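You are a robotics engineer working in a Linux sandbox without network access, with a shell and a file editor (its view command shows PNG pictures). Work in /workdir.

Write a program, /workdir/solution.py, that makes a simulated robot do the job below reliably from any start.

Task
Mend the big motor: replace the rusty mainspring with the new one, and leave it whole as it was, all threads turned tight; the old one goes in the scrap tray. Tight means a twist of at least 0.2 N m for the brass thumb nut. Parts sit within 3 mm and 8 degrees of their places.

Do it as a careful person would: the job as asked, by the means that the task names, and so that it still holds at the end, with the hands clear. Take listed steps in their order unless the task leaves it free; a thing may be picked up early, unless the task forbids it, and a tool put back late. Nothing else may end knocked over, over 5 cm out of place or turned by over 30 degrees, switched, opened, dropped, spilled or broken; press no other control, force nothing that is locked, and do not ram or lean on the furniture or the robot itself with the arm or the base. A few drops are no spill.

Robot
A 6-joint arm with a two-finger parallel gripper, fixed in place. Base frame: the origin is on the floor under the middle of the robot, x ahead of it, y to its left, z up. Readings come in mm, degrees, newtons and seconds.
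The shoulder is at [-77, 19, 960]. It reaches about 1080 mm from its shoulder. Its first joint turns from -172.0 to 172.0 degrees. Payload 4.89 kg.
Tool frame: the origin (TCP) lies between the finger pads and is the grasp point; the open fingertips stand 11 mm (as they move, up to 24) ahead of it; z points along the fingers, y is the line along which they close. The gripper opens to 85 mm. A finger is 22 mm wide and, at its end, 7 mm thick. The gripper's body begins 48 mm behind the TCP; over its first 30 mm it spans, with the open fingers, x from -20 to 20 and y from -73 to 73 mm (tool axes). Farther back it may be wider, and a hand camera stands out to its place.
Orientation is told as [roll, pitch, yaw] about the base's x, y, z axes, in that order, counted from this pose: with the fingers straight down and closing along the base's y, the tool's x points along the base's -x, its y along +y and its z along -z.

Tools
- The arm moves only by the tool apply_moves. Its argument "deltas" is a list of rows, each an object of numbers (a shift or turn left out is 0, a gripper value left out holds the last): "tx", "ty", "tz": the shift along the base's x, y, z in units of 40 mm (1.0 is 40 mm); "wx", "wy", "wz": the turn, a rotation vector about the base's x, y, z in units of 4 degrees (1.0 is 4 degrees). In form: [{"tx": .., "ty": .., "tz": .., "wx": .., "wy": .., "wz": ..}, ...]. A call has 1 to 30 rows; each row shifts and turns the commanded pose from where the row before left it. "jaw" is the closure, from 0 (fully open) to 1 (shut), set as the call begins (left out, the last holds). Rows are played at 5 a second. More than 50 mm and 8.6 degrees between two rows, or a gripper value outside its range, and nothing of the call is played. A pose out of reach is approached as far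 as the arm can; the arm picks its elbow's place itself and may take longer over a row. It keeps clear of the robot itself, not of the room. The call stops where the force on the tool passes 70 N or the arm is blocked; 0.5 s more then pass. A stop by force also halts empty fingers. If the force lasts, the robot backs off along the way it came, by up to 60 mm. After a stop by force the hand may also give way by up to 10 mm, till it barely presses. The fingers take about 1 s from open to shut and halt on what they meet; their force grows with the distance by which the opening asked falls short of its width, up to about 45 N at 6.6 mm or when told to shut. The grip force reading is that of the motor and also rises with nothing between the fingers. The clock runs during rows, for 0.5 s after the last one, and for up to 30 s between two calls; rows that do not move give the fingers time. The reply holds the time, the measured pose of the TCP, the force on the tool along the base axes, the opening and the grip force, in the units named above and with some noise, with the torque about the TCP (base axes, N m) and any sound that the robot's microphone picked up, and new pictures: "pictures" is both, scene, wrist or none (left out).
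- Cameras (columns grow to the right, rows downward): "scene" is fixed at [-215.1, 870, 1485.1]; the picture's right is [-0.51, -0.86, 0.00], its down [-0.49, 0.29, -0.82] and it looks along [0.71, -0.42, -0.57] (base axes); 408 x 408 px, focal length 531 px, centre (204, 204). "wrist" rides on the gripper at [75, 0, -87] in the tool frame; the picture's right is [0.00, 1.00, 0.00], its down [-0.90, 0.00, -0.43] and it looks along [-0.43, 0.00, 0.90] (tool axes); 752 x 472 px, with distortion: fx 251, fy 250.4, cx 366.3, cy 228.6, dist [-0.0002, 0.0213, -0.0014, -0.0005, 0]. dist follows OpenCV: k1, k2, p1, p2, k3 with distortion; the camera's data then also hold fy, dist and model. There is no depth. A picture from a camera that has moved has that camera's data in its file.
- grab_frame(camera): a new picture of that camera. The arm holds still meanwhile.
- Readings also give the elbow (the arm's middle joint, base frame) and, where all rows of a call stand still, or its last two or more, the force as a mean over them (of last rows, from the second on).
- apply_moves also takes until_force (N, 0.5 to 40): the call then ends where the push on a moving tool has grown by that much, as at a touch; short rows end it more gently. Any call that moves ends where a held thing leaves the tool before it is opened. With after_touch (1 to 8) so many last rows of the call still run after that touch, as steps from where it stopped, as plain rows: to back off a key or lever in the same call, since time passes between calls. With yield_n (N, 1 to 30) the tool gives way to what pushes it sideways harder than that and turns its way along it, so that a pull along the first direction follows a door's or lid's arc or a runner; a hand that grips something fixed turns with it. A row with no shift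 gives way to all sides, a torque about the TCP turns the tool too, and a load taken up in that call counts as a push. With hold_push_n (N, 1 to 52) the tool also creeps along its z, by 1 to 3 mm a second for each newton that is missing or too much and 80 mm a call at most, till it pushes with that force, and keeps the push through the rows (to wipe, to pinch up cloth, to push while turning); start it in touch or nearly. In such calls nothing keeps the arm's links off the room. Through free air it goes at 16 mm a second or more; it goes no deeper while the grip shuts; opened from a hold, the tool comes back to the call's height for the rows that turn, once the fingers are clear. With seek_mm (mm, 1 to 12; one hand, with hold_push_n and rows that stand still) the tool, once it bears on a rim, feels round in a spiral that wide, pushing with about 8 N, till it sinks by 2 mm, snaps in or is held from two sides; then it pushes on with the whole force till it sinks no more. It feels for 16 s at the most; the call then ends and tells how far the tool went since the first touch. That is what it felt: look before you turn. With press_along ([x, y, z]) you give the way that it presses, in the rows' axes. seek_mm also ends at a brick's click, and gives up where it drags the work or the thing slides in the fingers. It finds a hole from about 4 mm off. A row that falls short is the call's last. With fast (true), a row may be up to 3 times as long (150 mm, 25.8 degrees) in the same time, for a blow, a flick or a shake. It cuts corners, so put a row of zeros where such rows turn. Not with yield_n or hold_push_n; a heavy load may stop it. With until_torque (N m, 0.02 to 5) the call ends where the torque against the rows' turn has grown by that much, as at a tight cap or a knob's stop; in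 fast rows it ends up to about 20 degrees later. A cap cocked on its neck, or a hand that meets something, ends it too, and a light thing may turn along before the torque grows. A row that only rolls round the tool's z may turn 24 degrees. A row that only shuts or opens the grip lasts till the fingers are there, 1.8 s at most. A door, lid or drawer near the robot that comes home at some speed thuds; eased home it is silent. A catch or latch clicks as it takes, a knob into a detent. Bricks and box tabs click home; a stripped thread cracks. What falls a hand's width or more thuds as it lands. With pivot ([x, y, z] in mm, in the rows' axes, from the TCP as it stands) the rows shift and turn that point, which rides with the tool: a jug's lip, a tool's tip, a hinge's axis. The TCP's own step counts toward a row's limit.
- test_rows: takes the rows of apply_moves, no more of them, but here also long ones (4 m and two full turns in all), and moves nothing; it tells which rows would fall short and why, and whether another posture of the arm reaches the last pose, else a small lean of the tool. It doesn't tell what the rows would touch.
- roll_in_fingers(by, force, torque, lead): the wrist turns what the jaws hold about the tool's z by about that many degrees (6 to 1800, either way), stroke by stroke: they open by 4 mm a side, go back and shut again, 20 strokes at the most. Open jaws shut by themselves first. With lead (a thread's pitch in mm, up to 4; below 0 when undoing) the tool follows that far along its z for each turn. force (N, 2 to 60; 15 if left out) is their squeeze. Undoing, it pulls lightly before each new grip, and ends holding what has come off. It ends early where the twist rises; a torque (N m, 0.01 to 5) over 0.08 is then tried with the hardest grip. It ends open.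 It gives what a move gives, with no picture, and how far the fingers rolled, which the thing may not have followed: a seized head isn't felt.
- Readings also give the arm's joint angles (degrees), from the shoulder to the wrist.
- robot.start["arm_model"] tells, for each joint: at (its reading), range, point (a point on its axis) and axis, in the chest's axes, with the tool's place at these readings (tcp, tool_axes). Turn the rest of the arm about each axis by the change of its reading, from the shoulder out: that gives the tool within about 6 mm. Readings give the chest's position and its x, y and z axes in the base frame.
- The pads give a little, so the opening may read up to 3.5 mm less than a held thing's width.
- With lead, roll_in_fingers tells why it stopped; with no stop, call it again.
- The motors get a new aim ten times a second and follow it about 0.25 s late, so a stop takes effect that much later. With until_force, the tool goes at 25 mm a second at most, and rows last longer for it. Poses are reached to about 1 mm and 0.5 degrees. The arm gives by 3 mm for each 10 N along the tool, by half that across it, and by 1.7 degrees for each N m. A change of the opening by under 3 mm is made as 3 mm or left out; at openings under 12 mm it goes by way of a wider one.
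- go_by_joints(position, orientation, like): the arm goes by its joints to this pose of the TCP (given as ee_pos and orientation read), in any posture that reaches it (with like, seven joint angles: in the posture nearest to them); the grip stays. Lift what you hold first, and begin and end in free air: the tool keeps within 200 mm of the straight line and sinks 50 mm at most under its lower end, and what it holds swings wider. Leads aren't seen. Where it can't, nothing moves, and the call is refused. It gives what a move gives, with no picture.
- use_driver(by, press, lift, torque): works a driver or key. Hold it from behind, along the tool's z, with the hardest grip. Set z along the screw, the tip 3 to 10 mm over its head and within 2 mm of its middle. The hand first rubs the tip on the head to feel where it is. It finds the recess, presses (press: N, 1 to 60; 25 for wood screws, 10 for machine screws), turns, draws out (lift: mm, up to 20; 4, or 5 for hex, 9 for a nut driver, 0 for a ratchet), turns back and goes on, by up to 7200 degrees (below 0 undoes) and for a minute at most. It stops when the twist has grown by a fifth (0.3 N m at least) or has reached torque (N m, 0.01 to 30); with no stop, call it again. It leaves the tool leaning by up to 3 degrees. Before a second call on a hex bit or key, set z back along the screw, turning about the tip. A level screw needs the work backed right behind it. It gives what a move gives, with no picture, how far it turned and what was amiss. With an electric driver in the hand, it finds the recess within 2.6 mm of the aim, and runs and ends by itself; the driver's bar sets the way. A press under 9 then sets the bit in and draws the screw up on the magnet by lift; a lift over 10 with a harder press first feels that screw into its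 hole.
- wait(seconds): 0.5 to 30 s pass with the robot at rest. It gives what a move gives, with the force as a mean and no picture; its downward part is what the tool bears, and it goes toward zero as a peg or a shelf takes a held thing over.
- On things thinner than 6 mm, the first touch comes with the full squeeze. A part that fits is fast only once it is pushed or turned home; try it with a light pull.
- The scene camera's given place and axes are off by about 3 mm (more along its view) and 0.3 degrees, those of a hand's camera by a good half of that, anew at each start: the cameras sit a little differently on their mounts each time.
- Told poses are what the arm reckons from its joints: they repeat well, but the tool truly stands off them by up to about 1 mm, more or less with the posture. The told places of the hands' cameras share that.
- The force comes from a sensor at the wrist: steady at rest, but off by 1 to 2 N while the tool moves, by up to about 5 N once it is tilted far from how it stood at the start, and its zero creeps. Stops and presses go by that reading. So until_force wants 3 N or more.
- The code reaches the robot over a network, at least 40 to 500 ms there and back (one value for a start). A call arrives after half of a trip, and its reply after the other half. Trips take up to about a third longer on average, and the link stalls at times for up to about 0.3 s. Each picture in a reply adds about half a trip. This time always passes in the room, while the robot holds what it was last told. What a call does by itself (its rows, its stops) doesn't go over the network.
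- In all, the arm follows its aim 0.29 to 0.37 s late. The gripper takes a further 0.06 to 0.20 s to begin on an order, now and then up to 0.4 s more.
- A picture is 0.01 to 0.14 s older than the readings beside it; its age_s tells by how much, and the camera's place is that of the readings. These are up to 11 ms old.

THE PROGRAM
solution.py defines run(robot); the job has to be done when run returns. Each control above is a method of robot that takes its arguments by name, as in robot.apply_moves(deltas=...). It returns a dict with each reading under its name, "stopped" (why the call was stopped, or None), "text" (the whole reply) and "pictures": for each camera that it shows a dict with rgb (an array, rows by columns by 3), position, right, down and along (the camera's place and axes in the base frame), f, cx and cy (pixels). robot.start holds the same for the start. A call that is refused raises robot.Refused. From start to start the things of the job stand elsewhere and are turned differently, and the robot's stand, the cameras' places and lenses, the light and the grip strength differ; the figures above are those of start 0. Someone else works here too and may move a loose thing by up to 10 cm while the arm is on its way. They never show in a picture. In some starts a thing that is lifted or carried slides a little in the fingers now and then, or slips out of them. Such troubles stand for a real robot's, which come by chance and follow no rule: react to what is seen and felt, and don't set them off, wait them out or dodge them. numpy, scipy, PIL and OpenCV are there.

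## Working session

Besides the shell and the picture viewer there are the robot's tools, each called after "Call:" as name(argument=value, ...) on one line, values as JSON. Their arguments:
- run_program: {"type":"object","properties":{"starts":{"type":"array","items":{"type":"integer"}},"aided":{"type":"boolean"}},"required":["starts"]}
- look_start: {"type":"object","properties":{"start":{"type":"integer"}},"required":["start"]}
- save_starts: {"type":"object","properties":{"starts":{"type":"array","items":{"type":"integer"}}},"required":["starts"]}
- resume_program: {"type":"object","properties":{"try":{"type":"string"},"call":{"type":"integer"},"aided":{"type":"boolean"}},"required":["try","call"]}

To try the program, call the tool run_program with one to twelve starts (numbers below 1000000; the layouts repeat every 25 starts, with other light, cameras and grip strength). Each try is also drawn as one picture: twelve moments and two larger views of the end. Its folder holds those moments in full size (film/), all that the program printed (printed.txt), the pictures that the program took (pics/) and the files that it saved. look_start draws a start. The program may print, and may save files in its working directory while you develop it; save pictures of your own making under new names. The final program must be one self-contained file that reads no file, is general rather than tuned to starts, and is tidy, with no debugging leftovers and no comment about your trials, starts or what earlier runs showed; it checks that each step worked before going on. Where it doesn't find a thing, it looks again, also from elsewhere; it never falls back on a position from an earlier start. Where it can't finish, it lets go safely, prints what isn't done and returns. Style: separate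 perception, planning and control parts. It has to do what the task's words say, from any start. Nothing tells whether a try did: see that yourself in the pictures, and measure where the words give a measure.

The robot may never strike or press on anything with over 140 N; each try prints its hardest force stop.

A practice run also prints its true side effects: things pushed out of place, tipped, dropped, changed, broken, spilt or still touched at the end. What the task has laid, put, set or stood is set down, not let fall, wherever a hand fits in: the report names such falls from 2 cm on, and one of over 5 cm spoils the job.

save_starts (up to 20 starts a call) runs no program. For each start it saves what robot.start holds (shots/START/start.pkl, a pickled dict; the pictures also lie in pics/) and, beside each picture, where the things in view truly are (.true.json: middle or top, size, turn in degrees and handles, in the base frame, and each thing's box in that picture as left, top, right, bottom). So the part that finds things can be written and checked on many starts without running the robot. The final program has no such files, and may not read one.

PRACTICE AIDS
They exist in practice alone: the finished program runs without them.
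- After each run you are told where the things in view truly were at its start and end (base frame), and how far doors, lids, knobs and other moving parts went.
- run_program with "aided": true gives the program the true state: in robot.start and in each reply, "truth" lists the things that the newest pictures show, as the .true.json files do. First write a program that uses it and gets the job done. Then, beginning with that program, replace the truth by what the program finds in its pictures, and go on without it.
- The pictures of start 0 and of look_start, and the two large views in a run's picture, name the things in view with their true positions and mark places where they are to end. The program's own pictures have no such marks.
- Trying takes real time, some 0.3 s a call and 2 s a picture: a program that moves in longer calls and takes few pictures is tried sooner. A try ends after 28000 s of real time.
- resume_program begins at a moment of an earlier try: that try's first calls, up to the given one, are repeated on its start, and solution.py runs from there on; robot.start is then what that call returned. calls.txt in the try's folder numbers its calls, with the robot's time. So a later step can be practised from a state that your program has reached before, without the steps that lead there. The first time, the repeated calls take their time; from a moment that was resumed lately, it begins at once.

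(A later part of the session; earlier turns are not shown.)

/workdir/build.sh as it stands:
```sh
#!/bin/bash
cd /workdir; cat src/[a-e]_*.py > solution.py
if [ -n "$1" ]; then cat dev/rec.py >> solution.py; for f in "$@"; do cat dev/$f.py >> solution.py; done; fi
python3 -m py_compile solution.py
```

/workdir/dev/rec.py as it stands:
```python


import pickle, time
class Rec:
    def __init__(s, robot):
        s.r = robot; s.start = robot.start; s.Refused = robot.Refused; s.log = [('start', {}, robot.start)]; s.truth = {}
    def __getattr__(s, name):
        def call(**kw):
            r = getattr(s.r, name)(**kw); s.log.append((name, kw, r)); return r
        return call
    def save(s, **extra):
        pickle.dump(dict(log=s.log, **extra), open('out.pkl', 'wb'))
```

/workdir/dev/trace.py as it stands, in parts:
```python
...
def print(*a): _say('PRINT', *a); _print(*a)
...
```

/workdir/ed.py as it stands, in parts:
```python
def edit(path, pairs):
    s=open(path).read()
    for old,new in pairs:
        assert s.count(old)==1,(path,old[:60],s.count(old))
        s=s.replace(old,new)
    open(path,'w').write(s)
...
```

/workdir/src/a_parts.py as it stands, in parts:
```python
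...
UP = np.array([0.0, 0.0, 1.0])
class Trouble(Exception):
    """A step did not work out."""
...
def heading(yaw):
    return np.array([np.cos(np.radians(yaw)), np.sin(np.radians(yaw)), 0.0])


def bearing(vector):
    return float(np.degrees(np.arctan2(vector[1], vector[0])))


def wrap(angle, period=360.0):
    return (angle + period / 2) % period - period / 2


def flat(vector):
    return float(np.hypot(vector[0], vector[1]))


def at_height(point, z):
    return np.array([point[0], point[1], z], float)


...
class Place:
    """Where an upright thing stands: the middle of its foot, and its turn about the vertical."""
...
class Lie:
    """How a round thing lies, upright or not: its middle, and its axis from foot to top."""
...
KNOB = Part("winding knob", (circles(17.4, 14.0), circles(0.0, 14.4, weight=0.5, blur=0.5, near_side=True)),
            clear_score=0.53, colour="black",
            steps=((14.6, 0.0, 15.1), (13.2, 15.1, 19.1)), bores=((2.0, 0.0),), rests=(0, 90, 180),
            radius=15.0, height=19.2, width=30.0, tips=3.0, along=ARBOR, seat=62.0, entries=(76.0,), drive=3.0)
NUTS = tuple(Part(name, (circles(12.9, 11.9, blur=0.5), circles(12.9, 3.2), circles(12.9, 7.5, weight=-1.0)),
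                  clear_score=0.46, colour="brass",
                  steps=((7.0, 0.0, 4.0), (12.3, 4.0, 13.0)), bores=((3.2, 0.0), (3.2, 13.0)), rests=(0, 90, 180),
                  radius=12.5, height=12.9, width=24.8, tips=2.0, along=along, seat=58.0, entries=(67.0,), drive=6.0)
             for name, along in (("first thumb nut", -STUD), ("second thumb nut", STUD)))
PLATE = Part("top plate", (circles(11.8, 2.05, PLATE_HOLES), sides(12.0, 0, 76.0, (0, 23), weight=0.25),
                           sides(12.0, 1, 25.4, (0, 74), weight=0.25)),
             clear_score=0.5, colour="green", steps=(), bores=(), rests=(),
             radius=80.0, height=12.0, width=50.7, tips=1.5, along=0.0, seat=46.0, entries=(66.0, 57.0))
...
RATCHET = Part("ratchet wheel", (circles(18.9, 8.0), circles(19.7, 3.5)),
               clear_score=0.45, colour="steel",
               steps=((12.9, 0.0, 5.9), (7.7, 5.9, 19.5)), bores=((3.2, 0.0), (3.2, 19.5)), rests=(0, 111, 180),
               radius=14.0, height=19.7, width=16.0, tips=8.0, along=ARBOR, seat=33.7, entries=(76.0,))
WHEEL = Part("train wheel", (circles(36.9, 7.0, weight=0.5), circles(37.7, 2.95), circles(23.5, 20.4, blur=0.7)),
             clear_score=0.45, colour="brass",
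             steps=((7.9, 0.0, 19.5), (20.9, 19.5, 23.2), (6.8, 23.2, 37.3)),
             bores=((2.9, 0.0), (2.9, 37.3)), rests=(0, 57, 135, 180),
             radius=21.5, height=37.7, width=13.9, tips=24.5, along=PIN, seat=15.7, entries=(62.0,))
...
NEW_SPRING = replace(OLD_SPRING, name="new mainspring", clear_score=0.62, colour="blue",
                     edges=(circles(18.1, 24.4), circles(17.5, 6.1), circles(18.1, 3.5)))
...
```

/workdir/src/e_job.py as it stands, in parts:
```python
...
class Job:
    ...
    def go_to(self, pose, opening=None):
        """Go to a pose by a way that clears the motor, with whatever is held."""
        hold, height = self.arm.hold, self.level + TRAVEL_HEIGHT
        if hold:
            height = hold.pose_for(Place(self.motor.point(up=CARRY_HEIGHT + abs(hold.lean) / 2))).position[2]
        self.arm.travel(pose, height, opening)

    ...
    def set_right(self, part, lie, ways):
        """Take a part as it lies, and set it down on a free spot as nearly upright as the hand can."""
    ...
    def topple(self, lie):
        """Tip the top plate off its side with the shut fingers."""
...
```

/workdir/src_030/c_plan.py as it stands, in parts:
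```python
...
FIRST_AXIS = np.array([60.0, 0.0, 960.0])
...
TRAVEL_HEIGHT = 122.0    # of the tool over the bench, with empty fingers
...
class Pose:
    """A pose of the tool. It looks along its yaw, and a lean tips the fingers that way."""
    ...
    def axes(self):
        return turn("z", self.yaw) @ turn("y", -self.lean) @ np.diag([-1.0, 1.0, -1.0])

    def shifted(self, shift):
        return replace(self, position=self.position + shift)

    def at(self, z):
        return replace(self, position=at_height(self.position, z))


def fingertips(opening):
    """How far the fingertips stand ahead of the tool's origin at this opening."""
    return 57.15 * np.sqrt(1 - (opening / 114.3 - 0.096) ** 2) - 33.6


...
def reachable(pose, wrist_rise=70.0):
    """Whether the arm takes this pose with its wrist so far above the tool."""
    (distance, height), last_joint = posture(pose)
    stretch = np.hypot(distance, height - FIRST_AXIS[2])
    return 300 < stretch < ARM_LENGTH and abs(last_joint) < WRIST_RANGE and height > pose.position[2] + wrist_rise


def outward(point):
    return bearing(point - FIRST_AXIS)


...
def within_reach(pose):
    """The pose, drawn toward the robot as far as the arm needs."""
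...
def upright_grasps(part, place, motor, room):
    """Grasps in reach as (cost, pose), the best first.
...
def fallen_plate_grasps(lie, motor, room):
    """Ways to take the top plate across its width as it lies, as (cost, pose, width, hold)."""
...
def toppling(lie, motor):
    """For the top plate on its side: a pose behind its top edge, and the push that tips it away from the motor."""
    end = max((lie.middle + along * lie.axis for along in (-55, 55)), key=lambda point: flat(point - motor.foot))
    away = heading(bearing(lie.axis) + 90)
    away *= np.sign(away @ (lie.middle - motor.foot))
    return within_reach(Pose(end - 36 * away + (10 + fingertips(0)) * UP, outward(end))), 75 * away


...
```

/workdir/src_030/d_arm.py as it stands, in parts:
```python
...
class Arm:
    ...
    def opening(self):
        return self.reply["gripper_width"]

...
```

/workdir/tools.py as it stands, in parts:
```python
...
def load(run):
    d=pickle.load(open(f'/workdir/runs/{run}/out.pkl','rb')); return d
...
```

```bash
cd /workdir && sed -n 300,610p src/e_job.py
```

```text
        try:
            if arm.hold:
                self.park()
        except Dropped as dropped:
            print(dropped)
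            trouble = dropped
        if not isinstance(trouble, Dropped):
            for part in self.astray - set(self.places):
                self.mark_fallen(part, self.seat(part))
        elif flat(trouble.place.foot - self.seat(trouble.part).foot) > 6:
            self.mark_fallen(trouble.part, trouble.place)
        else:
            self.astray.add(trouble.part)
        if self.motor and arm.position[2] < self.level + TRAVEL_HEIGHT:
            arm.move(within_reach(arm.pose.at(self.level + TRAVEL_HEIGHT)), 15.0)

    def mark_fallen(self, part, place):
        self.places[part] = Place(at_height(place.foot, self.level), place.yaw)
        self.astray.add(part)

    def sight_lines(self, part):
        """Lines of sight to things that have turned up since the views on record, as points along them."""
        now, last, given = self.whereabouts(), self.places[part].foot, []
        for record in self.records:
            moved = [other for other in now if flat(now[other].foot - record.places[other].foot) > 3]
            known = [(other, record.places[other]) for other in (part, *moved)]
            known += [(other, now[other]) for other in moved if other is not part]
            view = self.look_from(record.pose)
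            points = new_things(record.view, view, Grid(self.motor.point(up=12), 360, 1.2), known)
            points = [point for point in points if flat(point - last) < ROLLING_RANGE]
            for point in sorted(points, key=lambda point: flat(point - last))[:6]:
                if all(flat(point - other) > 12 for other in given):
                    given.append(point)
                    yield np.array([view.behind(point, self.level + height) for height in np.arange(4, 85, 1.5)])

    def find_stray(self, part):
        """How a part lies that is not where it was left, from close views of each new thing."""
        best, best_score = None, LEAST_FIT
        for line in self.sight_lines(part):
            above = at_height(line[len(line) // 4], self.level + TRAVEL_HEIGHT)
            yaws = outward(above) + np.linspace(120, -120, 6) + wrap(13 * len(self.failed_grasps), 40)
            poses = [within_reach(Pose(above - back * heading(yaw), yaw)) for yaw, back in zip(yaws, (0, 70) * 3)]
            score, lie = LieFinder([self.look_from(pose) for pose in poses], part, self.level).find_near(line)
            if score > SURE_FIT:
                return lie
            score *= 0.93 ** sum(flat(pose.position - lie.middle) < 30 for pose in self.failed_grasps)
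            if score > best_score:
                best, best_score = lie, score
        return best

    def round_up(self, part):
        """Find a stray part and have it stand upright on the bench; yields its place if that works out."""
        for _ in range(4):
            lie = self.find_stray(part)
            if lie is None:
                return
            self.mark_fallen(part, Place(lie.middle))
            if lie.tilt < 15 and abs(lie.middle[2] - part.height / 2 - self.level) < 2.5:
                yield self.places[part]
                return
            self.set_right(part, lie, stray_grasps(part, lie, self.motor, self.room(without=part)))

    def round_up_plate(self):
        """Lay the top plate flat on a free spot, and turn it over if need be; yields its place after each."""
        for guess in self.upright_guesses(PLATE, [self.places[PLATE].foot]):
            hand = Place(guess.foot, outward(guess.foot))
            points = [hand.point(*offset) for offset in ((0, 130), (-40, 40), (40, -40), (0, -130))]
            sighting = sight_fallen_plate([self.look_from(overlook(point, 170)) for point in points], guess)
            if sighting is None:
                continue
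            lie, roll = sighting
            if roll > 40:
                self.topple(lie)
                raise Trouble("the top plate had to be tipped off its side")
            self.set_right(PLATE, lie, fallen_plate_grasps(lie, self.motor, self.room(without=PLATE)))
            yield self.places[PLATE]
            upturned = self.look_at(UPTURNED_PLATE, self.places[PLATE])
            if upturned:
                self.turn_over(upturned)
                yield upturned
            return

    def set_right(self, part, lie, ways):
        """Take a part as it lies, and set it down on a free spot as nearly upright as the hand can."""
        arm = self.arm
        grasp, width, hold = self.next_way(part, ways)
        self.go_to(grasp.at(self.level + TRAVEL_HEIGHT), width + 14)
        self.reach_down(part, grasp)
        self.close_on(hold, width)
        del self.places[part]
        if arm.feel((CARRY_HEIGHT + self.level - min(arm.held_place.foot[2], lie.middle[2])) * UP, 12.0, 3.0):
            arm.release(width + 14)
            self.mark_fallen(part, Place(lie.middle))
            raise Trouble(f"the {part.name} is caught")
        self.failed_grasps.clear()
        self.park()

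    def topple(self, lie):
        """Tip the top plate off its side with the shut fingers."""
        arm = self.arm
        start, push = toppling(lie, self.motor)
        self.go_to(start.at(self.level + TRAVEL_HEIGHT), opening=0)
        arm.feel(start.position - arm.position, TOUCH, 5.0)
        arm.feel(push, TOUCH, 4.0)
        self.mark_fallen(PLATE, Place(lie.middle + push / 2))

    def turn_over(self, place):
        """Stand the upturned top plate on one end and lower the other, so that it pivots in the fingers."""
        arm = self.arm
        grasp, raised = turning_over(place, self.motor)
        self.go_to(grasp.at(self.level + TRAVEL_HEIGHT), PLATE.width + FINGER_PLAY)
        self.reach_down(PLATE, grasp)
        self.close_on(planned_hold(PLATE, place, grasp))
        arm.move(within_reach(grasp.at(raised.position[2])), 15.0)
        arm.move(within_reach(replace(raised, lean=0.0)), 25.0)
        arm.move(raised, 25.0)
        if not arm.feel(-50 * UP, 2 * TOUCH):
            raise Trouble("the top plate's end did not meet the bench")
        arm.swing_down(HANGING_LENGTH, HANGING_ANGLE, lean=0.0)
        arm.feel(-20 * UP, 2 * TOUCH, 1.0)
        self.let_go()

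    # ---- Stripping the motor -------------------------------------------------------------------------

    def unscrew(self, nut, grasp):
        arm = self.arm
        for _ in range(8):
            if "come off" in arm.roll(-1080, lead=-THREAD_PITCH, force=30, torque=0.6):
                return
            arm.move(grasp.at(min(arm.position[2], grasp.position[2] + nut.drive)))
        raise Trouble(f"the {nut.name} does not come off")

    def lift_off(self, part):
        """Take a part off the motor, straight up along its post; tells whether it was on there."""
        arm = self.arm
        self.track_motor()
        rise = self.feel_top(part)
        if rise is None or rise < -2.5:
            felt_at = self.motor
            self.track_motor()
            if flat(self.motor.foot - felt_at.foot) > 3:
                raise Trouble("the motor has been moved")
            self.mark_fallen(part, self.seat(part))
            return False
        place = self.seat(part, max(rise - 0.5, 0.0))
        grasp = grasp_pose(part, place, working_yaw(self.motor))
        self.go_to(grasp.at(self.level + TRAVEL_HEIGHT), part.width + FINGER_PLAY)
        self.reach_down(part, grasp)
        if part in NUTS:
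            self.unscrew(part, grasp)
            arm.hold = planned_hold(part, place, grasp)
        else:
            self.close_on(planned_hold(part, place, grasp))
        if arm.feel((self.level + CARRY_HEIGHT - arm.held_place.foot[2]) * UP, 30.0 if part is KNOB else 12.0, 3.0):
            arm.release(part.width + FINGER_PLAY)
            raise Trouble(f"the {part.name} sticks")
        self.astray.discard(part)
        return True

    def take_off(self, part):
        if part not in self.places and self.lift_off(part):
            self.park()
        self.find(part)

    def scrap(self, part):
        arm = self.arm
        self.find_tray()
        if part in self.places or not self.lift_off(part):
            self.pick_up(part)
        arm.hold, spot = choose_scrap_spot(arm.hold, self.tray)
        if not -2.5 < self.lower_onto(spot) < 10:
            raise Trouble("the scrap tray's floor was not felt")
        self.places[part] = Place(at_height(arm.held_place.foot, self.level + TRAY_FLOOR), spot.yaw)
        self.let_go(play=9.0)
        if flat(self.find(part).foot - self.find_tray().foot) > 32:
            raise Trouble(f"the {part.name} is not in the scrap tray")

    # ---- Building it up again ------------------------------------------------------------------------

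    def thread_onto_post(self, part):
        """Lower the held part onto its post until it comes to rest.

        Where it lands on the post's tip the hand feels about; where it binds the hand gives way.
        """
        arm, seat, zero = self.arm, self.seat(part), self.arm.force
        stops = [self.level + entry + 3 for entry in part.entries]
        shifts = search_pattern(part)
        leeway = min((part.entries[-1] - part.seat - part.drive) / 2, 6.0)
        for _ in range(len(shifts)):
            along, across, twist = shifts.pop(0)
            for start, end in zip(stops, stops[1:] + [seat.foot[2] - 6]):
                arm.settle(arm.hold.pose_for(Place(at_height(seat.point(along, across), start), seat.yaw + twist)))
                if arm.feel((end - arm.held_place.foot[2]) * UP, TOUCH + 1, 2.0):
                    break
            rise = arm.held_place.foot[2] - seat.foot[2]
            if rise < part.drive - 4.5:
                break
            if rise < part.drive + leeway:
                return
            stops = [seat.foot[2] + rise + 2.5]
            arm.move(arm.pose.shifted(2.5 * UP))
            push = arm.force - zero
            if flat(push) > 2:
                seat = Place(at_height(arm.held_place.foot + 0.2 * push, seat.foot[2]), seat.yaw + twist)
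                shifts.insert(0, (0.0, 0.0, 0.0))
        raise Trouble(f"the {part.name} does not go onto its post")

    def screw_down(self, nut):
        arm = self.arm
        arm.hold = None
        grasp = grasp_pose(nut, self.seat(nut), working_yaw(self.motor))
        for _ in range(6):
            met_seat = "twist" in arm.roll(1080, lead=THREAD_PITCH, force=30, torque=0.3)
            arm.move(grasp if met_seat else grasp.at(max(arm.position[2], grasp.position[2])))
            if met_seat and self.tighten(nut, grasp):
                return
        raise Trouble(f"the {nut.name} does not get tight")

    def tighten(self, nut, grasp):
        """Turn the nut on in small steps with the hardest grip; tells whether the wrist felt it tight."""
        arm = self.arm
        arm.settle(grasp)
        zero = np.mean([arm.twist() for _ in range(3)])
        arm.grip(0)
        twists = [0.0]
        while len(twists) < 30 and np.sum(np.array(twists) > TIGHT_AIM) < 2:
            twists.append(arm.twist(-2.0) - zero)
        arm.twist(0.6)
        arm.grip(nut.width + FINGER_PLAY)
        return np.sort(twists)[-2] > TIGHT_ENOUGH

    def press_home(self):
        arm = self.arm
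        arm.play([row()] * 2)
        zero = arm.force[2]
        arm.feel(-16 * UP, SNAP_PUSH, 1.0)
        arm.unload(zero)

    def put_on(self, part):
        arm = self.arm
        if part not in self.places:
            self.take_off(part)
        self.track_motor()
        self.pick_up(part)
        if arm.hold.lean or not reachable(arm.hold.pose_for(self.seat(part))):
            self.park()
            self.pick_up(part)
        self.go_to(arm.hold.pose_for(self.seat(part, CARRY_HEIGHT - part.seat)))
        if self.measure_hold() > 1.0:
            raise Trouble(f"the {part.name} has slid in the fingers")
        self.thread_onto_post(part)
        if part in NUTS:
            self.screw_down(part)
        else:
            if part is KNOB:
                self.press_home()
            self.let_go()
        rise = self.feel_top(part)
        if rise is None or abs(rise) > 1.5:
            raise Trouble(f"the {part.name} is not down in its place")

    # ---- The whole of it -----------------------------------------------------------------------------

    def prepare(self, spare):
        self.calibrate(*self.find_motor())
        poses = [overlook(point, 260) for point in self.lookouts()[2::-1]]
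        views = [self.survey(pose) for pose in poses]
        self.find(spare)
        self.records[1:] = [Record(pose, view, self.whereabouts()) for pose, view in zip(poses, views)][::-1]

    def steps(self):
        return ([("find the motor and the new mainspring", self.prepare, NEW_SPRING)]
                + [(f"take off the {part.name}", self.take_off, part) for part in STACK]
                + [("put the rusty mainspring in the scrap tray", self.scrap, OLD_SPRING)]
                + [(f"put on the {part.name}", self.put_on, part) for part in (NEW_SPRING, *STACK[::-1])])

    def withdraw(self):
        """Leave the hand empty and clear; a part that finds no free spot is lowered to whatever is under it."""
        try:
            self.recover()
        except Trouble:
            if self.arm.hold:
                self.arm.feel((self.level - 5 - self.arm.held_place.foot[2]) * UP, TOUCH)
                self.let_go()
        if self.motor:
            self.go_to(overlook(self.motor.foot, 260), opening=85)


def run(robot):
    job = Job(robot)
    steps = job.steps()
    try:
        while steps:
            job.persist(*steps[0][1:])
            steps.pop(0)
        print("The motor is mended.")
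    except (Trouble, robot.Refused) as trouble:
        print(f"Stopped: {trouble}. Not done: " + "; ".join(name for name, _, _ in steps) + ".")
    try:
        job.withdraw()
    except (Trouble, robot.Refused) as trouble:
        print(f"The hand could not be drawn clear: {trouble}.")
```

```bash
cd /workdir && sed -n '/^ *11[0-9] /,/^ *162 /p' runs/032_start82/trace.txt | cut -c1-230 | head -120; ls runs/032_start82
```

```text
 112   634s     feel ([-0.0, -0.0, -10.0] 4.00 1.00) True [634.6, 630.4, 841.0]  w 9.2
 113   636s   feel_top ( top plate) -> 0.00
 117   647s     feel ([0.0, 0.0, 41.0] 12.00 3.00) False [611.9, 654.3, 868.3] foot (612.0 654.4 846.8 y-44.80) w 50.8
 117   647s > park ()
 117   647s   choose_spot ( (611.3 653.9 759.5 y-45.00)  ) -> (399.1 809.5 759.5 y-45.00)
 120   656s PRINT the top plate slipped out of the fingers; trying again
 120   656s > recover ( the top plate slipped out of the fingers)
 121   658s > take_off ( top plate)
 121   658s > find ( top plate)
 123   663s   survey
 123   663s   sight_tray ( [611.3, 653.9, 759.5] 0.20) -> None
 131   677s   sight_fallen_plate ((   ) (399.3 807.2 759.5 y135.00)) -> (<399.9 810.5 761.6 tilt 92 to 135> 3.82)
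 131   677s > set_right ( top plate <399.9 810.5 761.6 tilt 92 to 135> ((105.00 [442.0 767.8 781.9 y-45.4 l0] 50.70 ) (73.11 [428.0 782.0 781.9 y-45.4 l0] 50.70 ) (31.93 [413.9 796.2 781.9 y-45.4 l0] 50.70 ) (31.32 [399.9 810.5 78
 131   677s    way [399.9 810.5 781.9 y-45.4 l0] width 50.70 hold lean 0 [0.0, 0.0, 22.5]
 139   698s PRINT the fingers did not close on the top plate; trying again
 139   698s > recover ( the fingers did not close on the top plate)
 140   701s > take_off ( top plate)
 140   701s > find ( top plate)
 142   707s   survey
 142   707s   sight_tray ( [611.3, 653.9, 759.5] 0.20) -> None
 150   721s   sight_fallen_plate ((   ) (457.4 887.7 759.5 y137.86)) -> (<459.0 893.6 764.0 tilt 93 to 136> 11.95)
 150   721s > set_right ( top plate <459.0 893.6 764.0 tilt 93 to 136> ())
 150   721s PRINT the top plate is out of reach; trying again
 150   721s > recover ( the top plate is out of reach)
 150   721s > take_off ( top plate)
 150   721s > find ( top plate)
 152   725s   survey
 152   725s   sight_tray ( [611.3, 653.9, 759.5] 0.20) -> None
 160   740s   sight_fallen_plate ((   ) (456.8 887.3 759.5 y138.37)) -> (<459.3 893.6 763.5 tilt 93 to 136> 11.64)
 160   740s > set_right ( top plate <459.3 893.6 763.5 tilt 93 to 136> ())
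 160   740s PRINT the top plate is out of reach; trying again
 160   740s > recover ( the top plate is out of reach)
 160   740s > take_off ( top plate)
 160   740s > find ( top plate)
 162   744s   survey
calls.txt
film
film.png
out.pkl
pics
printed.txt
solution.py
trace.txt
```

```bash
cd /workdir && sed -n '116,141p' runs/032_start82/calls.txt | cut -c1-260; ls runs/032_start82/film runs/032_start82/pics | head -40; cat tools.py
```

```text
116 643.6 s apply_moves
117 647.4 s apply_moves
118 651.3 s apply_moves
119 653.0 s apply_moves
120 655.6 s apply_moves
121 658.0 s apply_moves
122 661.5 s apply_moves
123 662.7 s apply_moves
124 665.5 s apply_moves
125 666.6 s apply_moves
126 669.0 s apply_moves
127 670.2 s apply_moves
128 672.6 s apply_moves
129 673.8 s apply_moves
130 676.2 s apply_moves
131 677.4 s apply_moves
132 682.4 s apply_moves
133 687.4 s apply_moves
134 688.7 s apply_moves
135 690.1 s apply_moves
136 691.5 s apply_moves
137 692.9 s apply_moves
138 695.3 s apply_moves
139 697.9 s apply_moves
140 700.8 s apply_moves
141 705.6 s apply_moves
runs/032_start82/film:
00_0s.png
01_14s.png
02_41s.png
03_61s.png
04_86s.png
05_103s.png
06_130s.png
07_218s.png
08_393s.png
09_595s.png
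10_735s.png
11_817s.png

runs/032_start82/pics:
000_scene.json
000_scene.png
000_wrist.json
000_wrist.png
001_scene.json
001_scene.png
005_wrist.json
005_wrist.png
008_wrist.json
008_wrist.png
011_wrist.json
011_wrist.png
013_wrist.json
013_wrist.png
016_wrist.json
016_wrist.png
018_wrist.json
018_wrist.png
029_wrist.json
029_wrist.png
033_wrist.json
033_wrist.png
036_wrist.json
036_wrist.png
038_wrist.json
import pickle, glob, sys, numpy as np, cv2
src=''.join(open(f).read() for f in sorted(glob.glob('/workdir/src/[a-e]_*.py')))
exec(src)
def load(run):
    d=pickle.load(open(f'/workdir/runs/{run}/out.pkl','rb')); return d
def view(d,i):
    r0=d['log'][0][2]; p0=r0['pictures']['wrist']; r=d['log'][i][2]; p=r['pictures']['wrist']
    off=(p0['position']-np.array(r0['ee_pos']))@View(p0).told_axes
    return View({**p,'position':np.array(r['ee_pos'])+View(p).told_axes@off}, d['mount'])
def montage(ims, cols, out='pics/a.png', labels=None):
    h=max(i.shape[0] for i in ims); w=max(i.shape[1] for i in ims)
    rows=(len(ims)+cols-1)//cols; M=np.zeros((rows*h,cols*w,3),np.uint8)
    for k,i in enumerate(ims):
        i=np.clip(i,0,255).astype(np.uint8).copy()
        if i.ndim==2: i=cv2.cvtColor(i,cv2.COLOR_GRAY2RGB)
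        if labels: cv2.putText(i,str(labels[k]),(3,13),0,0.45,(255,255,255),1)
        M[k//cols*h:k//cols*h+i.shape[0],k%cols*w:k%cols*w+i.shape[1]]=i
    cv2.imwrite('/workdir/'+out,M[...,::-1])
def aligned(v, place, z, half=(110,70), cell=0.35):
    a=np.arange(-half[0],half[0],cell); b=np.arange(-half[1],half[1],cell)
    P=place.foot+z*UP+a[None,:,None]*heading(place.yaw)+b[::-1,None,None]*heading(place.yaw+90)
    px=v.project(P).astype(np.float32)
    return cv2.remap(v.rgb,px[...,0],px[...,1],cv2.INTER_CUBIC)
def calls(run, word):
    return [int(l.split()[0]) for l in open(f'/workdir/runs/{run}/trace.txt') if word in l and l[:4].strip().isdigit()]
```

View /workdir/runs/032_start82/film.png

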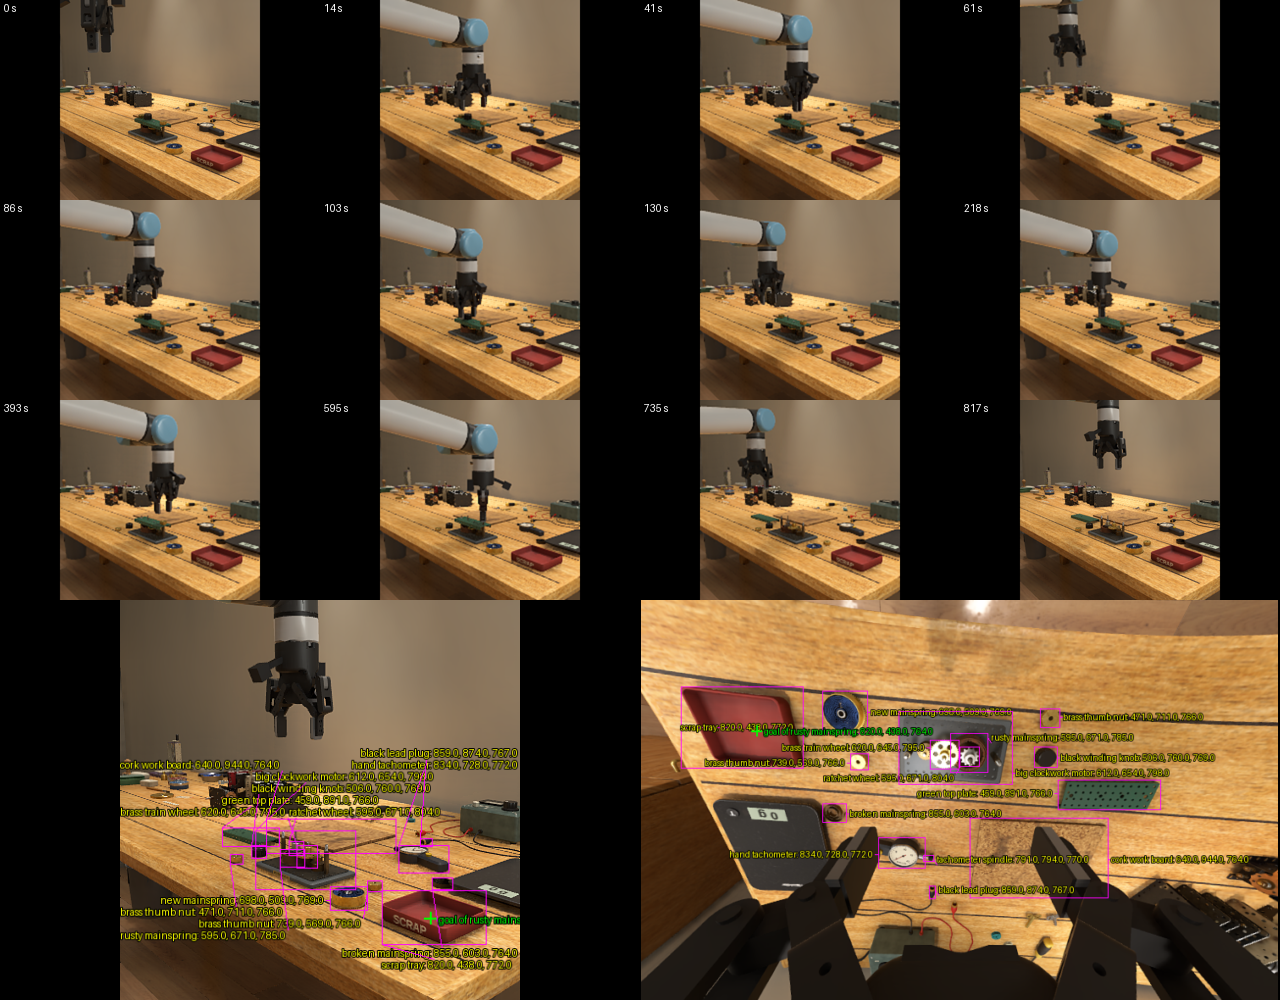

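```bash
cd /workdir && cat > /tmp/x.py <<'E'
from tools import *
d=load('032_start82')
for i in list(range(117,122))+list(range(131,141)):
    n,kw,r=d['log'][i]
    print(i,n,{k:(len(v) if k=='deltas' else v) for k,v in kw.items()},np.round(r['ee_pos'],1),np.round(r['orientation'],1),r['gripper_width'],r['force'],r['stopped'],r.get('sound'), [s for s in r['text'].split('\n') if 'hear' in s or 'sound' in s])
E
python3 -u - < /tmp/x.py; cat runs/032_start82/printed.txt | tail -30 | cut -c1-300
```

```text
117 apply_moves {'deltas': 14, 'until_force': 12.0} [611.9 654.3 868.3] [-3.000e-01 -1.000e-01  1.352e+02] 50.8 [-0.5, 0.2, -2.6] None None []
118 apply_moves {'deltas': 14} [398.5 809.3 869. ] [  0.4   0.  135.2] 50.8 [-0.5, 0.1, -1.7] None None []
119 apply_moves {'deltas': 5} [399.7 809.5 826.5] [-1.000e-01 -1.000e-01  1.347e+02] 22.8 [-0.2, 0.1, -0.1] stopped in row 5: the held thing left the tool; the commanded pose is now the measured one None []
120 apply_moves {'deltas': 3, 'jaw': 0.19176470588235295} [399.9 809.6 826.3] [-1.000e-01 -1.000e-01  1.347e+02] 69.2 [-0.4, 0.3, -0.3] None None []
121 apply_moves {'deltas': 7} [399.6 809.4 881.5] [-1.000e-01 -1.000e-01  1.347e+02] 69.2 [-0.8, 0.2, -0.8] None None []
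131 apply_moves {'deltas': 1, 'pictures': 'wrist'} [519.6 757.5 929.5] [ 0.1  0.  59. ] 85.1 [-0.7, 0.8, -0.6] None None []
132 apply_moves {'deltas': 18, 'jaw': 0.23882352941176466} [400.3 810.2 881.2] [ -0.2   0.1 -45.6] 65.1 [-0.6, 0.3, -0.7] None None []
133 apply_moves {'deltas': 20, 'until_force': 8.0} [399.6 809.8 781.6] [ -0.2   0.1 -45.6] 65.1 [-0.5, 0.5, -0.2] None None []
134 apply_moves {'deltas': 2} [399.5 811.  781.9] [ -0.2   0.1 -45.6] 65.1 [-0.7, 0.8, -0.7] None None []
135 apply_moves {'deltas': 2} [399.6 811.  781.8] [ -0.2   0.1 -45.6] 65.1 [-0.7, 0.4, -0.7] None None []
136 apply_moves {'deltas': 2} [400.5 809.8 781.7] [  0.2  -0.2 -45.6] 65.1 [-0.7, 0.6, -0.5] None None []
137 apply_moves {'deltas': 2} [399.4 810.  781.7] [  0.2  -0.2 -45.6] 65.1 [-0.1, 0.5, -0.4] None None []
138 apply_moves {'deltas': 3, 'jaw': 1.0} [399.7 810.2 782.6] [  0.   -0.1 -45.3] 0.0 [-0.7, 0.1, 0.5] None None []
139 apply_moves {'deltas': 3, 'jaw': 0.19176470588235295} [400.1 810.5 782.3] [  0.1   0.  -45.4] 68.8 [-1.1, 1.0, -0.7] None None []
140 apply_moves {'deltas': 10} [399.8 810.5 881.4] [  0.1   0.  -45.4] 68.8 [-0.8, 0.7, -1.0] None None []
the top plate slipped out of the fingers; trying again
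the fingers did not close on the top plate; trying again
the top plate is out of reach; trying again
the top plate is out of reach; trying again
the top plate is out of reach; trying again
the top plate is out of reach; trying again
the top plate is out of reach; trying again
Stopped: the top plate is out of reach. Not done: take off the top plate; take off the ratchet wheel; take off the train wheel; put the rusty mainspring in the scrap tray; put on the new mainspring; put on the train wheel; put on the ratchet wheel; put on the top plate; put on the second thumb nut; 
```

```bash
cd /workdir && cp -r src src_032
cat > /tmp/x.py <<'E'
from ed import *
edit('src/c_plan.py',[('''    """For the top plate on its side: a pose behind its top edge, and the push that tips it away from the motor."""
''','''    """How to tip the top plate off its side, away from the motor: the shut fingers' pose, their push, the opening."""
'''),
('''    return within_reach(Pose(end - 36 * away + (10 + fingertips(0)) * UP, outward(end))), 75 * away
''','''    return within_reach(Pose(end - 36 * away + (10 + fingertips(0)) * UP, outward(end))), 75 * away, 0.0


def drawing_in(lie, motor):
    """How to draw the top plate within reach by its far side: the open fingers' pose, their pull, the opening."""
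    yaw = outward(lie.middle) + wrap(bearing(lie.axis) + 90 - outward(lie.middle), 180)
    behind = at_height(lie.middle + (PLATE.width / 2 + 26) * heading(yaw), motor.foot[2] + 3)
    for lean in range(0, 46, 5):
        tips = Pose(behind + 11 * np.sin(np.radians(lean)) * UP, yaw, lean)
        pose = tips.shifted(-fingertips(70) * tips.axes[:, 2])
        if reachable(pose) and reachable(pose.at(motor.foot[2] + TRAVEL_HEIGHT)):
            return pose, -80 * heading(yaw), 70.0
    raise Trouble("the top plate is out of reach")
''')])
edit('src/e_job.py',[('''            if roll > 40:
                self.topple(lie)
                raise Trouble("the top plate had to be tipped off its side")
            self.set_right(PLATE, lie, fallen_plate_grasps(lie, self.motor, self.room(without=PLATE)))
''','''            if roll > 40:
                self.shove_plate(lie, *toppling(lie, self.motor))
                raise Trouble("the top plate had to be tipped off its side")
            ways = fallen_plate_grasps(lie, self.motor, self.room(without=PLATE))
            if not ways:
                self.shove_plate(lie, *drawing_in(lie, self.motor))
                raise Trouble("the top plate had to be drawn within reach")
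            self.set_right(PLATE, lie, ways)
'''),
('''    def topple(self, lie):
        """Tip the top plate off its side with the shut fingers."""
        arm = self.arm
        start, push = toppling(lie, self.motor)
        self.go_to(start.at(self.level + TRAVEL_HEIGHT), opening=0)
''','''    def shove_plate(self, lie, start, push, opening):
        """Lower the fingers beside the top plate and push it lightly."""
        arm = self.arm
        self.go_to(start.at(self.level + TRAVEL_HEIGHT), opening)
''')])
E
python3 -u - < /tmp/x.py; grep -n "topple\|toppling" dev/*.py; cat dev/trace.py | head -70
cat > /tmp/x.py <<'E'
from tools import *
import json,glob
m=Place(np.array([611.3,653.9,759.5]),-45)
lie=Lie(np.array([459,893.6,764.]),heading(136))
print(drawing_in(lie,m))
room=lambda p: np.full(np.shape(p)[:-1],100.0)
for r in (900,930,960,990,1020,1050):
    out=[]
    for b in (20,35,50,66,80):
        mid=at_height(FIRST_AXIS+r*heading(b),765.5)
        s=''
        for yaw in (135,110,160):
            lie=Lie(mid,heading(yaw))
            if upright_grasps(PLATE,Place(at_height(mid,759.5),yaw),m,room): s+='G'
            elif fallen_plate_grasps(lie,m,room): s+='g'
            else:
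                try: s+=str(drawing_in(lie,m)[0].lean//5)
                except Trouble: s+='-'
        out.append(s)
    print(r,out, [bool(upright_grasps(p,Place(at_height(FIRST_AXIS+r*heading(45),759.5),0),m,room)) for p in (KNOB,NUTS[0],RATCHET,WHEEL,NEW_SPRING)])
rs=[]
for f in sorted(glob.glob('shots/*/pics/*scene.true.json')):
    t=json.load(open(f))
    for th in (t if isinstance(t,list) else t['things']):
        if 'new mainspring' in th['name']:
            p=th.get('middle') or th.get('top'); rs.append(round(flat(np.array(p)-FIRST_AXIS)))
print(sorted(rs))
E
python3 -u - < /tmp/x.py
```

```text
dev/trace.py:49:for n in ('take_off', 'scrap', 'put_on', 'park', 'recover', 'find', 'screw_down', 'set_right', 'turn_over', 'topple', 'find_stray'):

import sys, traceback
_LOG = []; _REC = [None]
def _f(x):
    if isinstance(x, Place): return '(%.1f %.1f %.1f y%.2f)' % (*x.foot, wrap(x.yaw))
    if isinstance(x, Pose): return '[%.1f %.1f %.1f y%.1f l%.0f]' % (*x.position, wrap(x.yaw), x.lean)
    if isinstance(x, Part): return x.name
    if isinstance(x, Lie): return '<%.1f %.1f %.1f tilt %.0f to %.0f>' % (*x.middle, x.tilt, bearing(x.axis))
    if isinstance(x, (float, np.floating)): return '%.2f' % x
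    if isinstance(x, np.ndarray): return str(x.round(1).tolist())
    if isinstance(x, (tuple, list)): return '(' + ' '.join(map(_f, x[:6])) + ')' if len(x) < 20 else '..'
    if isinstance(x, (Job, Arm, View, Hold)) or callable(x): return ''
    return str(x)
def _say(*a):
    r = _REC[0]; _LOG.append('%4d %5.0fs ' % (len(r.log) - 1, r.log[-1][2].get('t', 0)) + ' '.join(map(str, a)))
def _wrap(owner, name, enter=False, after=None):
    fn = owner[name] if isinstance(owner, dict) else getattr(owner, name)
    def w(*a, **k):
        if enter: _say('>', name, _f(a))
        r = fn(*a, **k)
        if after: after(r, *a, **k)
        elif not enter: _say(' ', name, _f(a), '->', _f(r))
        return r
    if isinstance(owner, dict): owner[name] = w
    else: setattr(owner, name, w)
_SIGHTS = []
_wrap(Bench, 'update', after=lambda r, b, v: _say('  survey'))
_TRUE = {'winding knob': 'black winding knob', 'first thumb nut': 'brass thumb nut', 'second thumb nut': 'brass thumb nut', 'top plate': 'green top plate', 'train wheel': 'brass train wheel'}
def _truth(part, foot):
    t = [x for x in _REC[0].log[-1][2].get('truth', []) if x['name'] == _TRUE.get(part.name, part.name) and 'centre' in x]
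    if not t: return ''
    x = min(t, key=lambda x: flat(np.array(x['centre']) - foot))
    return 'TRUE d=%s tilt %s yaw %s' % (_f(np.array(x['centre']) - foot - UP * part.height / 2), x['tilt'], x['yaw'])
def _sight(r, view, part, guess, search, **k):
    p, s = match(view, part.edges, r or guess, 1.5 if r else search, cell=0.25 if r or part is not PLATE else .6)
    _SIGHTS.append((len(_REC[0].log) - 1, part.name, guess.foot, guess.yaw, search, r and r.foot, s))
    _say('   sight', part.name, 'score %.2f' % s, 'moved ' + _f(r.foot - guess.foot) + ' yaw %.2f' % wrap(r.yaw - guess.yaw) if r else 'NONE', _truth(part, (r or guess).foot))
_LIES = []; _FITS = []
_wrap(LieFinder, 'refine', after=lambda r, f, *a: _FITS.append((f.score(r), r)))
def _lie(r, finder, line):
    views, part = finder.views, finder.part
    fits = sorted(_FITS, key=lambda f: -f[0]); _FITS.clear()
    n = len(_REC[0].log) - 1
    _LIES.append((n, part.name, line, [v.rgb for v in views] and [i for i in range(n + 1) if any(_REC[0].log[i][2].get('pictures', {}).get('wrist', {}).get('rgb') is v.rgb for v in views)]))
    _say('   lie', part.name, _f(r), 'fits', ' '.join('%.2f/%.0f' % (s, l.tilt) for s, l in fits[:4]), _truth(part, fits[0][1].middle - UP * part.height / 2))
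_wrap(LieFinder, 'find_near', after=_lie)
_wrap(globals(), 'new_things', after=lambda r, *a: _say('   new things', _f(r)))
_wrap(globals(), 'choose_way', after=lambda r, *a: _say('   way', _f(r[0]), *(('width', _f(r[1]), 'hold lean', r[2].lean, _f(r[2].foot)) if r[1:] else ())))
for n in ('take_off', 'scrap', 'put_on', 'park', 'recover', 'find', 'screw_down', 'set_right', 'turn_over', 'topple', 'find_stray'):
    if hasattr(Job, n): _wrap(Job, n, True)
for n in ('feel_top', 'measure_hold', 'lower_onto'): _wrap(Job, n)
for n in ('sight_motor', 'fit_mount', 'sight_tray', 'choose_spot', 'choose_scrap_spot', 'sight_fallen_plate', 'turning_over'): _wrap(globals(), n)
_wrap(globals(), 'sight_part', after=_sight)
_wrap(Job, 'track_motor', after=lambda r, j: _say('  motor', _f(j.motor)))
_wrap(Arm, 'feel', after=lambda r, a, *x, **k: (r or a.hold) and _say('    feel', _f(x), r, _f(a.position), 'foot ' + _f(a.held_place) if a.hold else '', 'w', a.opening))
_wrap(Arm, 'roll', after=lambda r, a, *x, **k: _say('    roll', a.reply.get('fingers rolled'), r, _f(a.position), a.reply['orientation'], a.opening))
_TW = []
_wrap(Arm, 'twist', after=lambda r, a, *x: _TW.append(r))
_wrap(Job, 'tighten', after=lambda r, j, *n: (_say('    twists', _TW[:]), _TW.clear()))
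_play = Arm.play
def _play2(self, *a, **k):
    try: return _play(self, *a, **k)
    finally:
        for l in self.reply['text'].split('\n'):
            if l.startswith(('heard', 'out of reach')) or (l.startswith('stopped') and 'as was asked' not in l): _say('    !', l[:130])
Arm.play = _play2
_run = run
_print = print
def print(*a): _say('PRINT', *a); _print(*a)
_JOBS = []
(Pose(position=array([488.55886128, 924.2090969 , 781.37468387]), yaw=46.000000000000014, lean=35), array([-55.57266964, -57.54718403,  -0.        ]), 70.0)
900 ['GgG', 'GGG', 'GGG', 'GGG', 'GGG'] [True, True, True, True, True]
930 ['G4G', '4GG', '4GG', 'GG4', 'GG4'] [True, True, True, True, True]
960 ['G6G', '66G', '6Gg', 'gG6', 'GG6'] [True, True, True, True, True]
990 ['87G', '78g', '7g8', '8G7', 'GG7'] [True, True, True, True, True]
1020 ['--g', '---', '---', '-g-', '-G-'] [True, True, True, True, True]
1050 ['--g', '---', '---', '-g-', '-g-'] [True, True, True, True, True]Traceback (most recent call last):
  File "<stdin>", line 26, in <module>
TypeError: unsupported operand type(s) for -: 'NoneType' and 'float'
```

```bash
cd /workdir && sed -i "s/'topple'/'shove_plate'/" dev/trace.py && ./build.sh trace && python3 -c "
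import ast;ast.parse(open('solution.py').read())"
```

```text
(no output)
```

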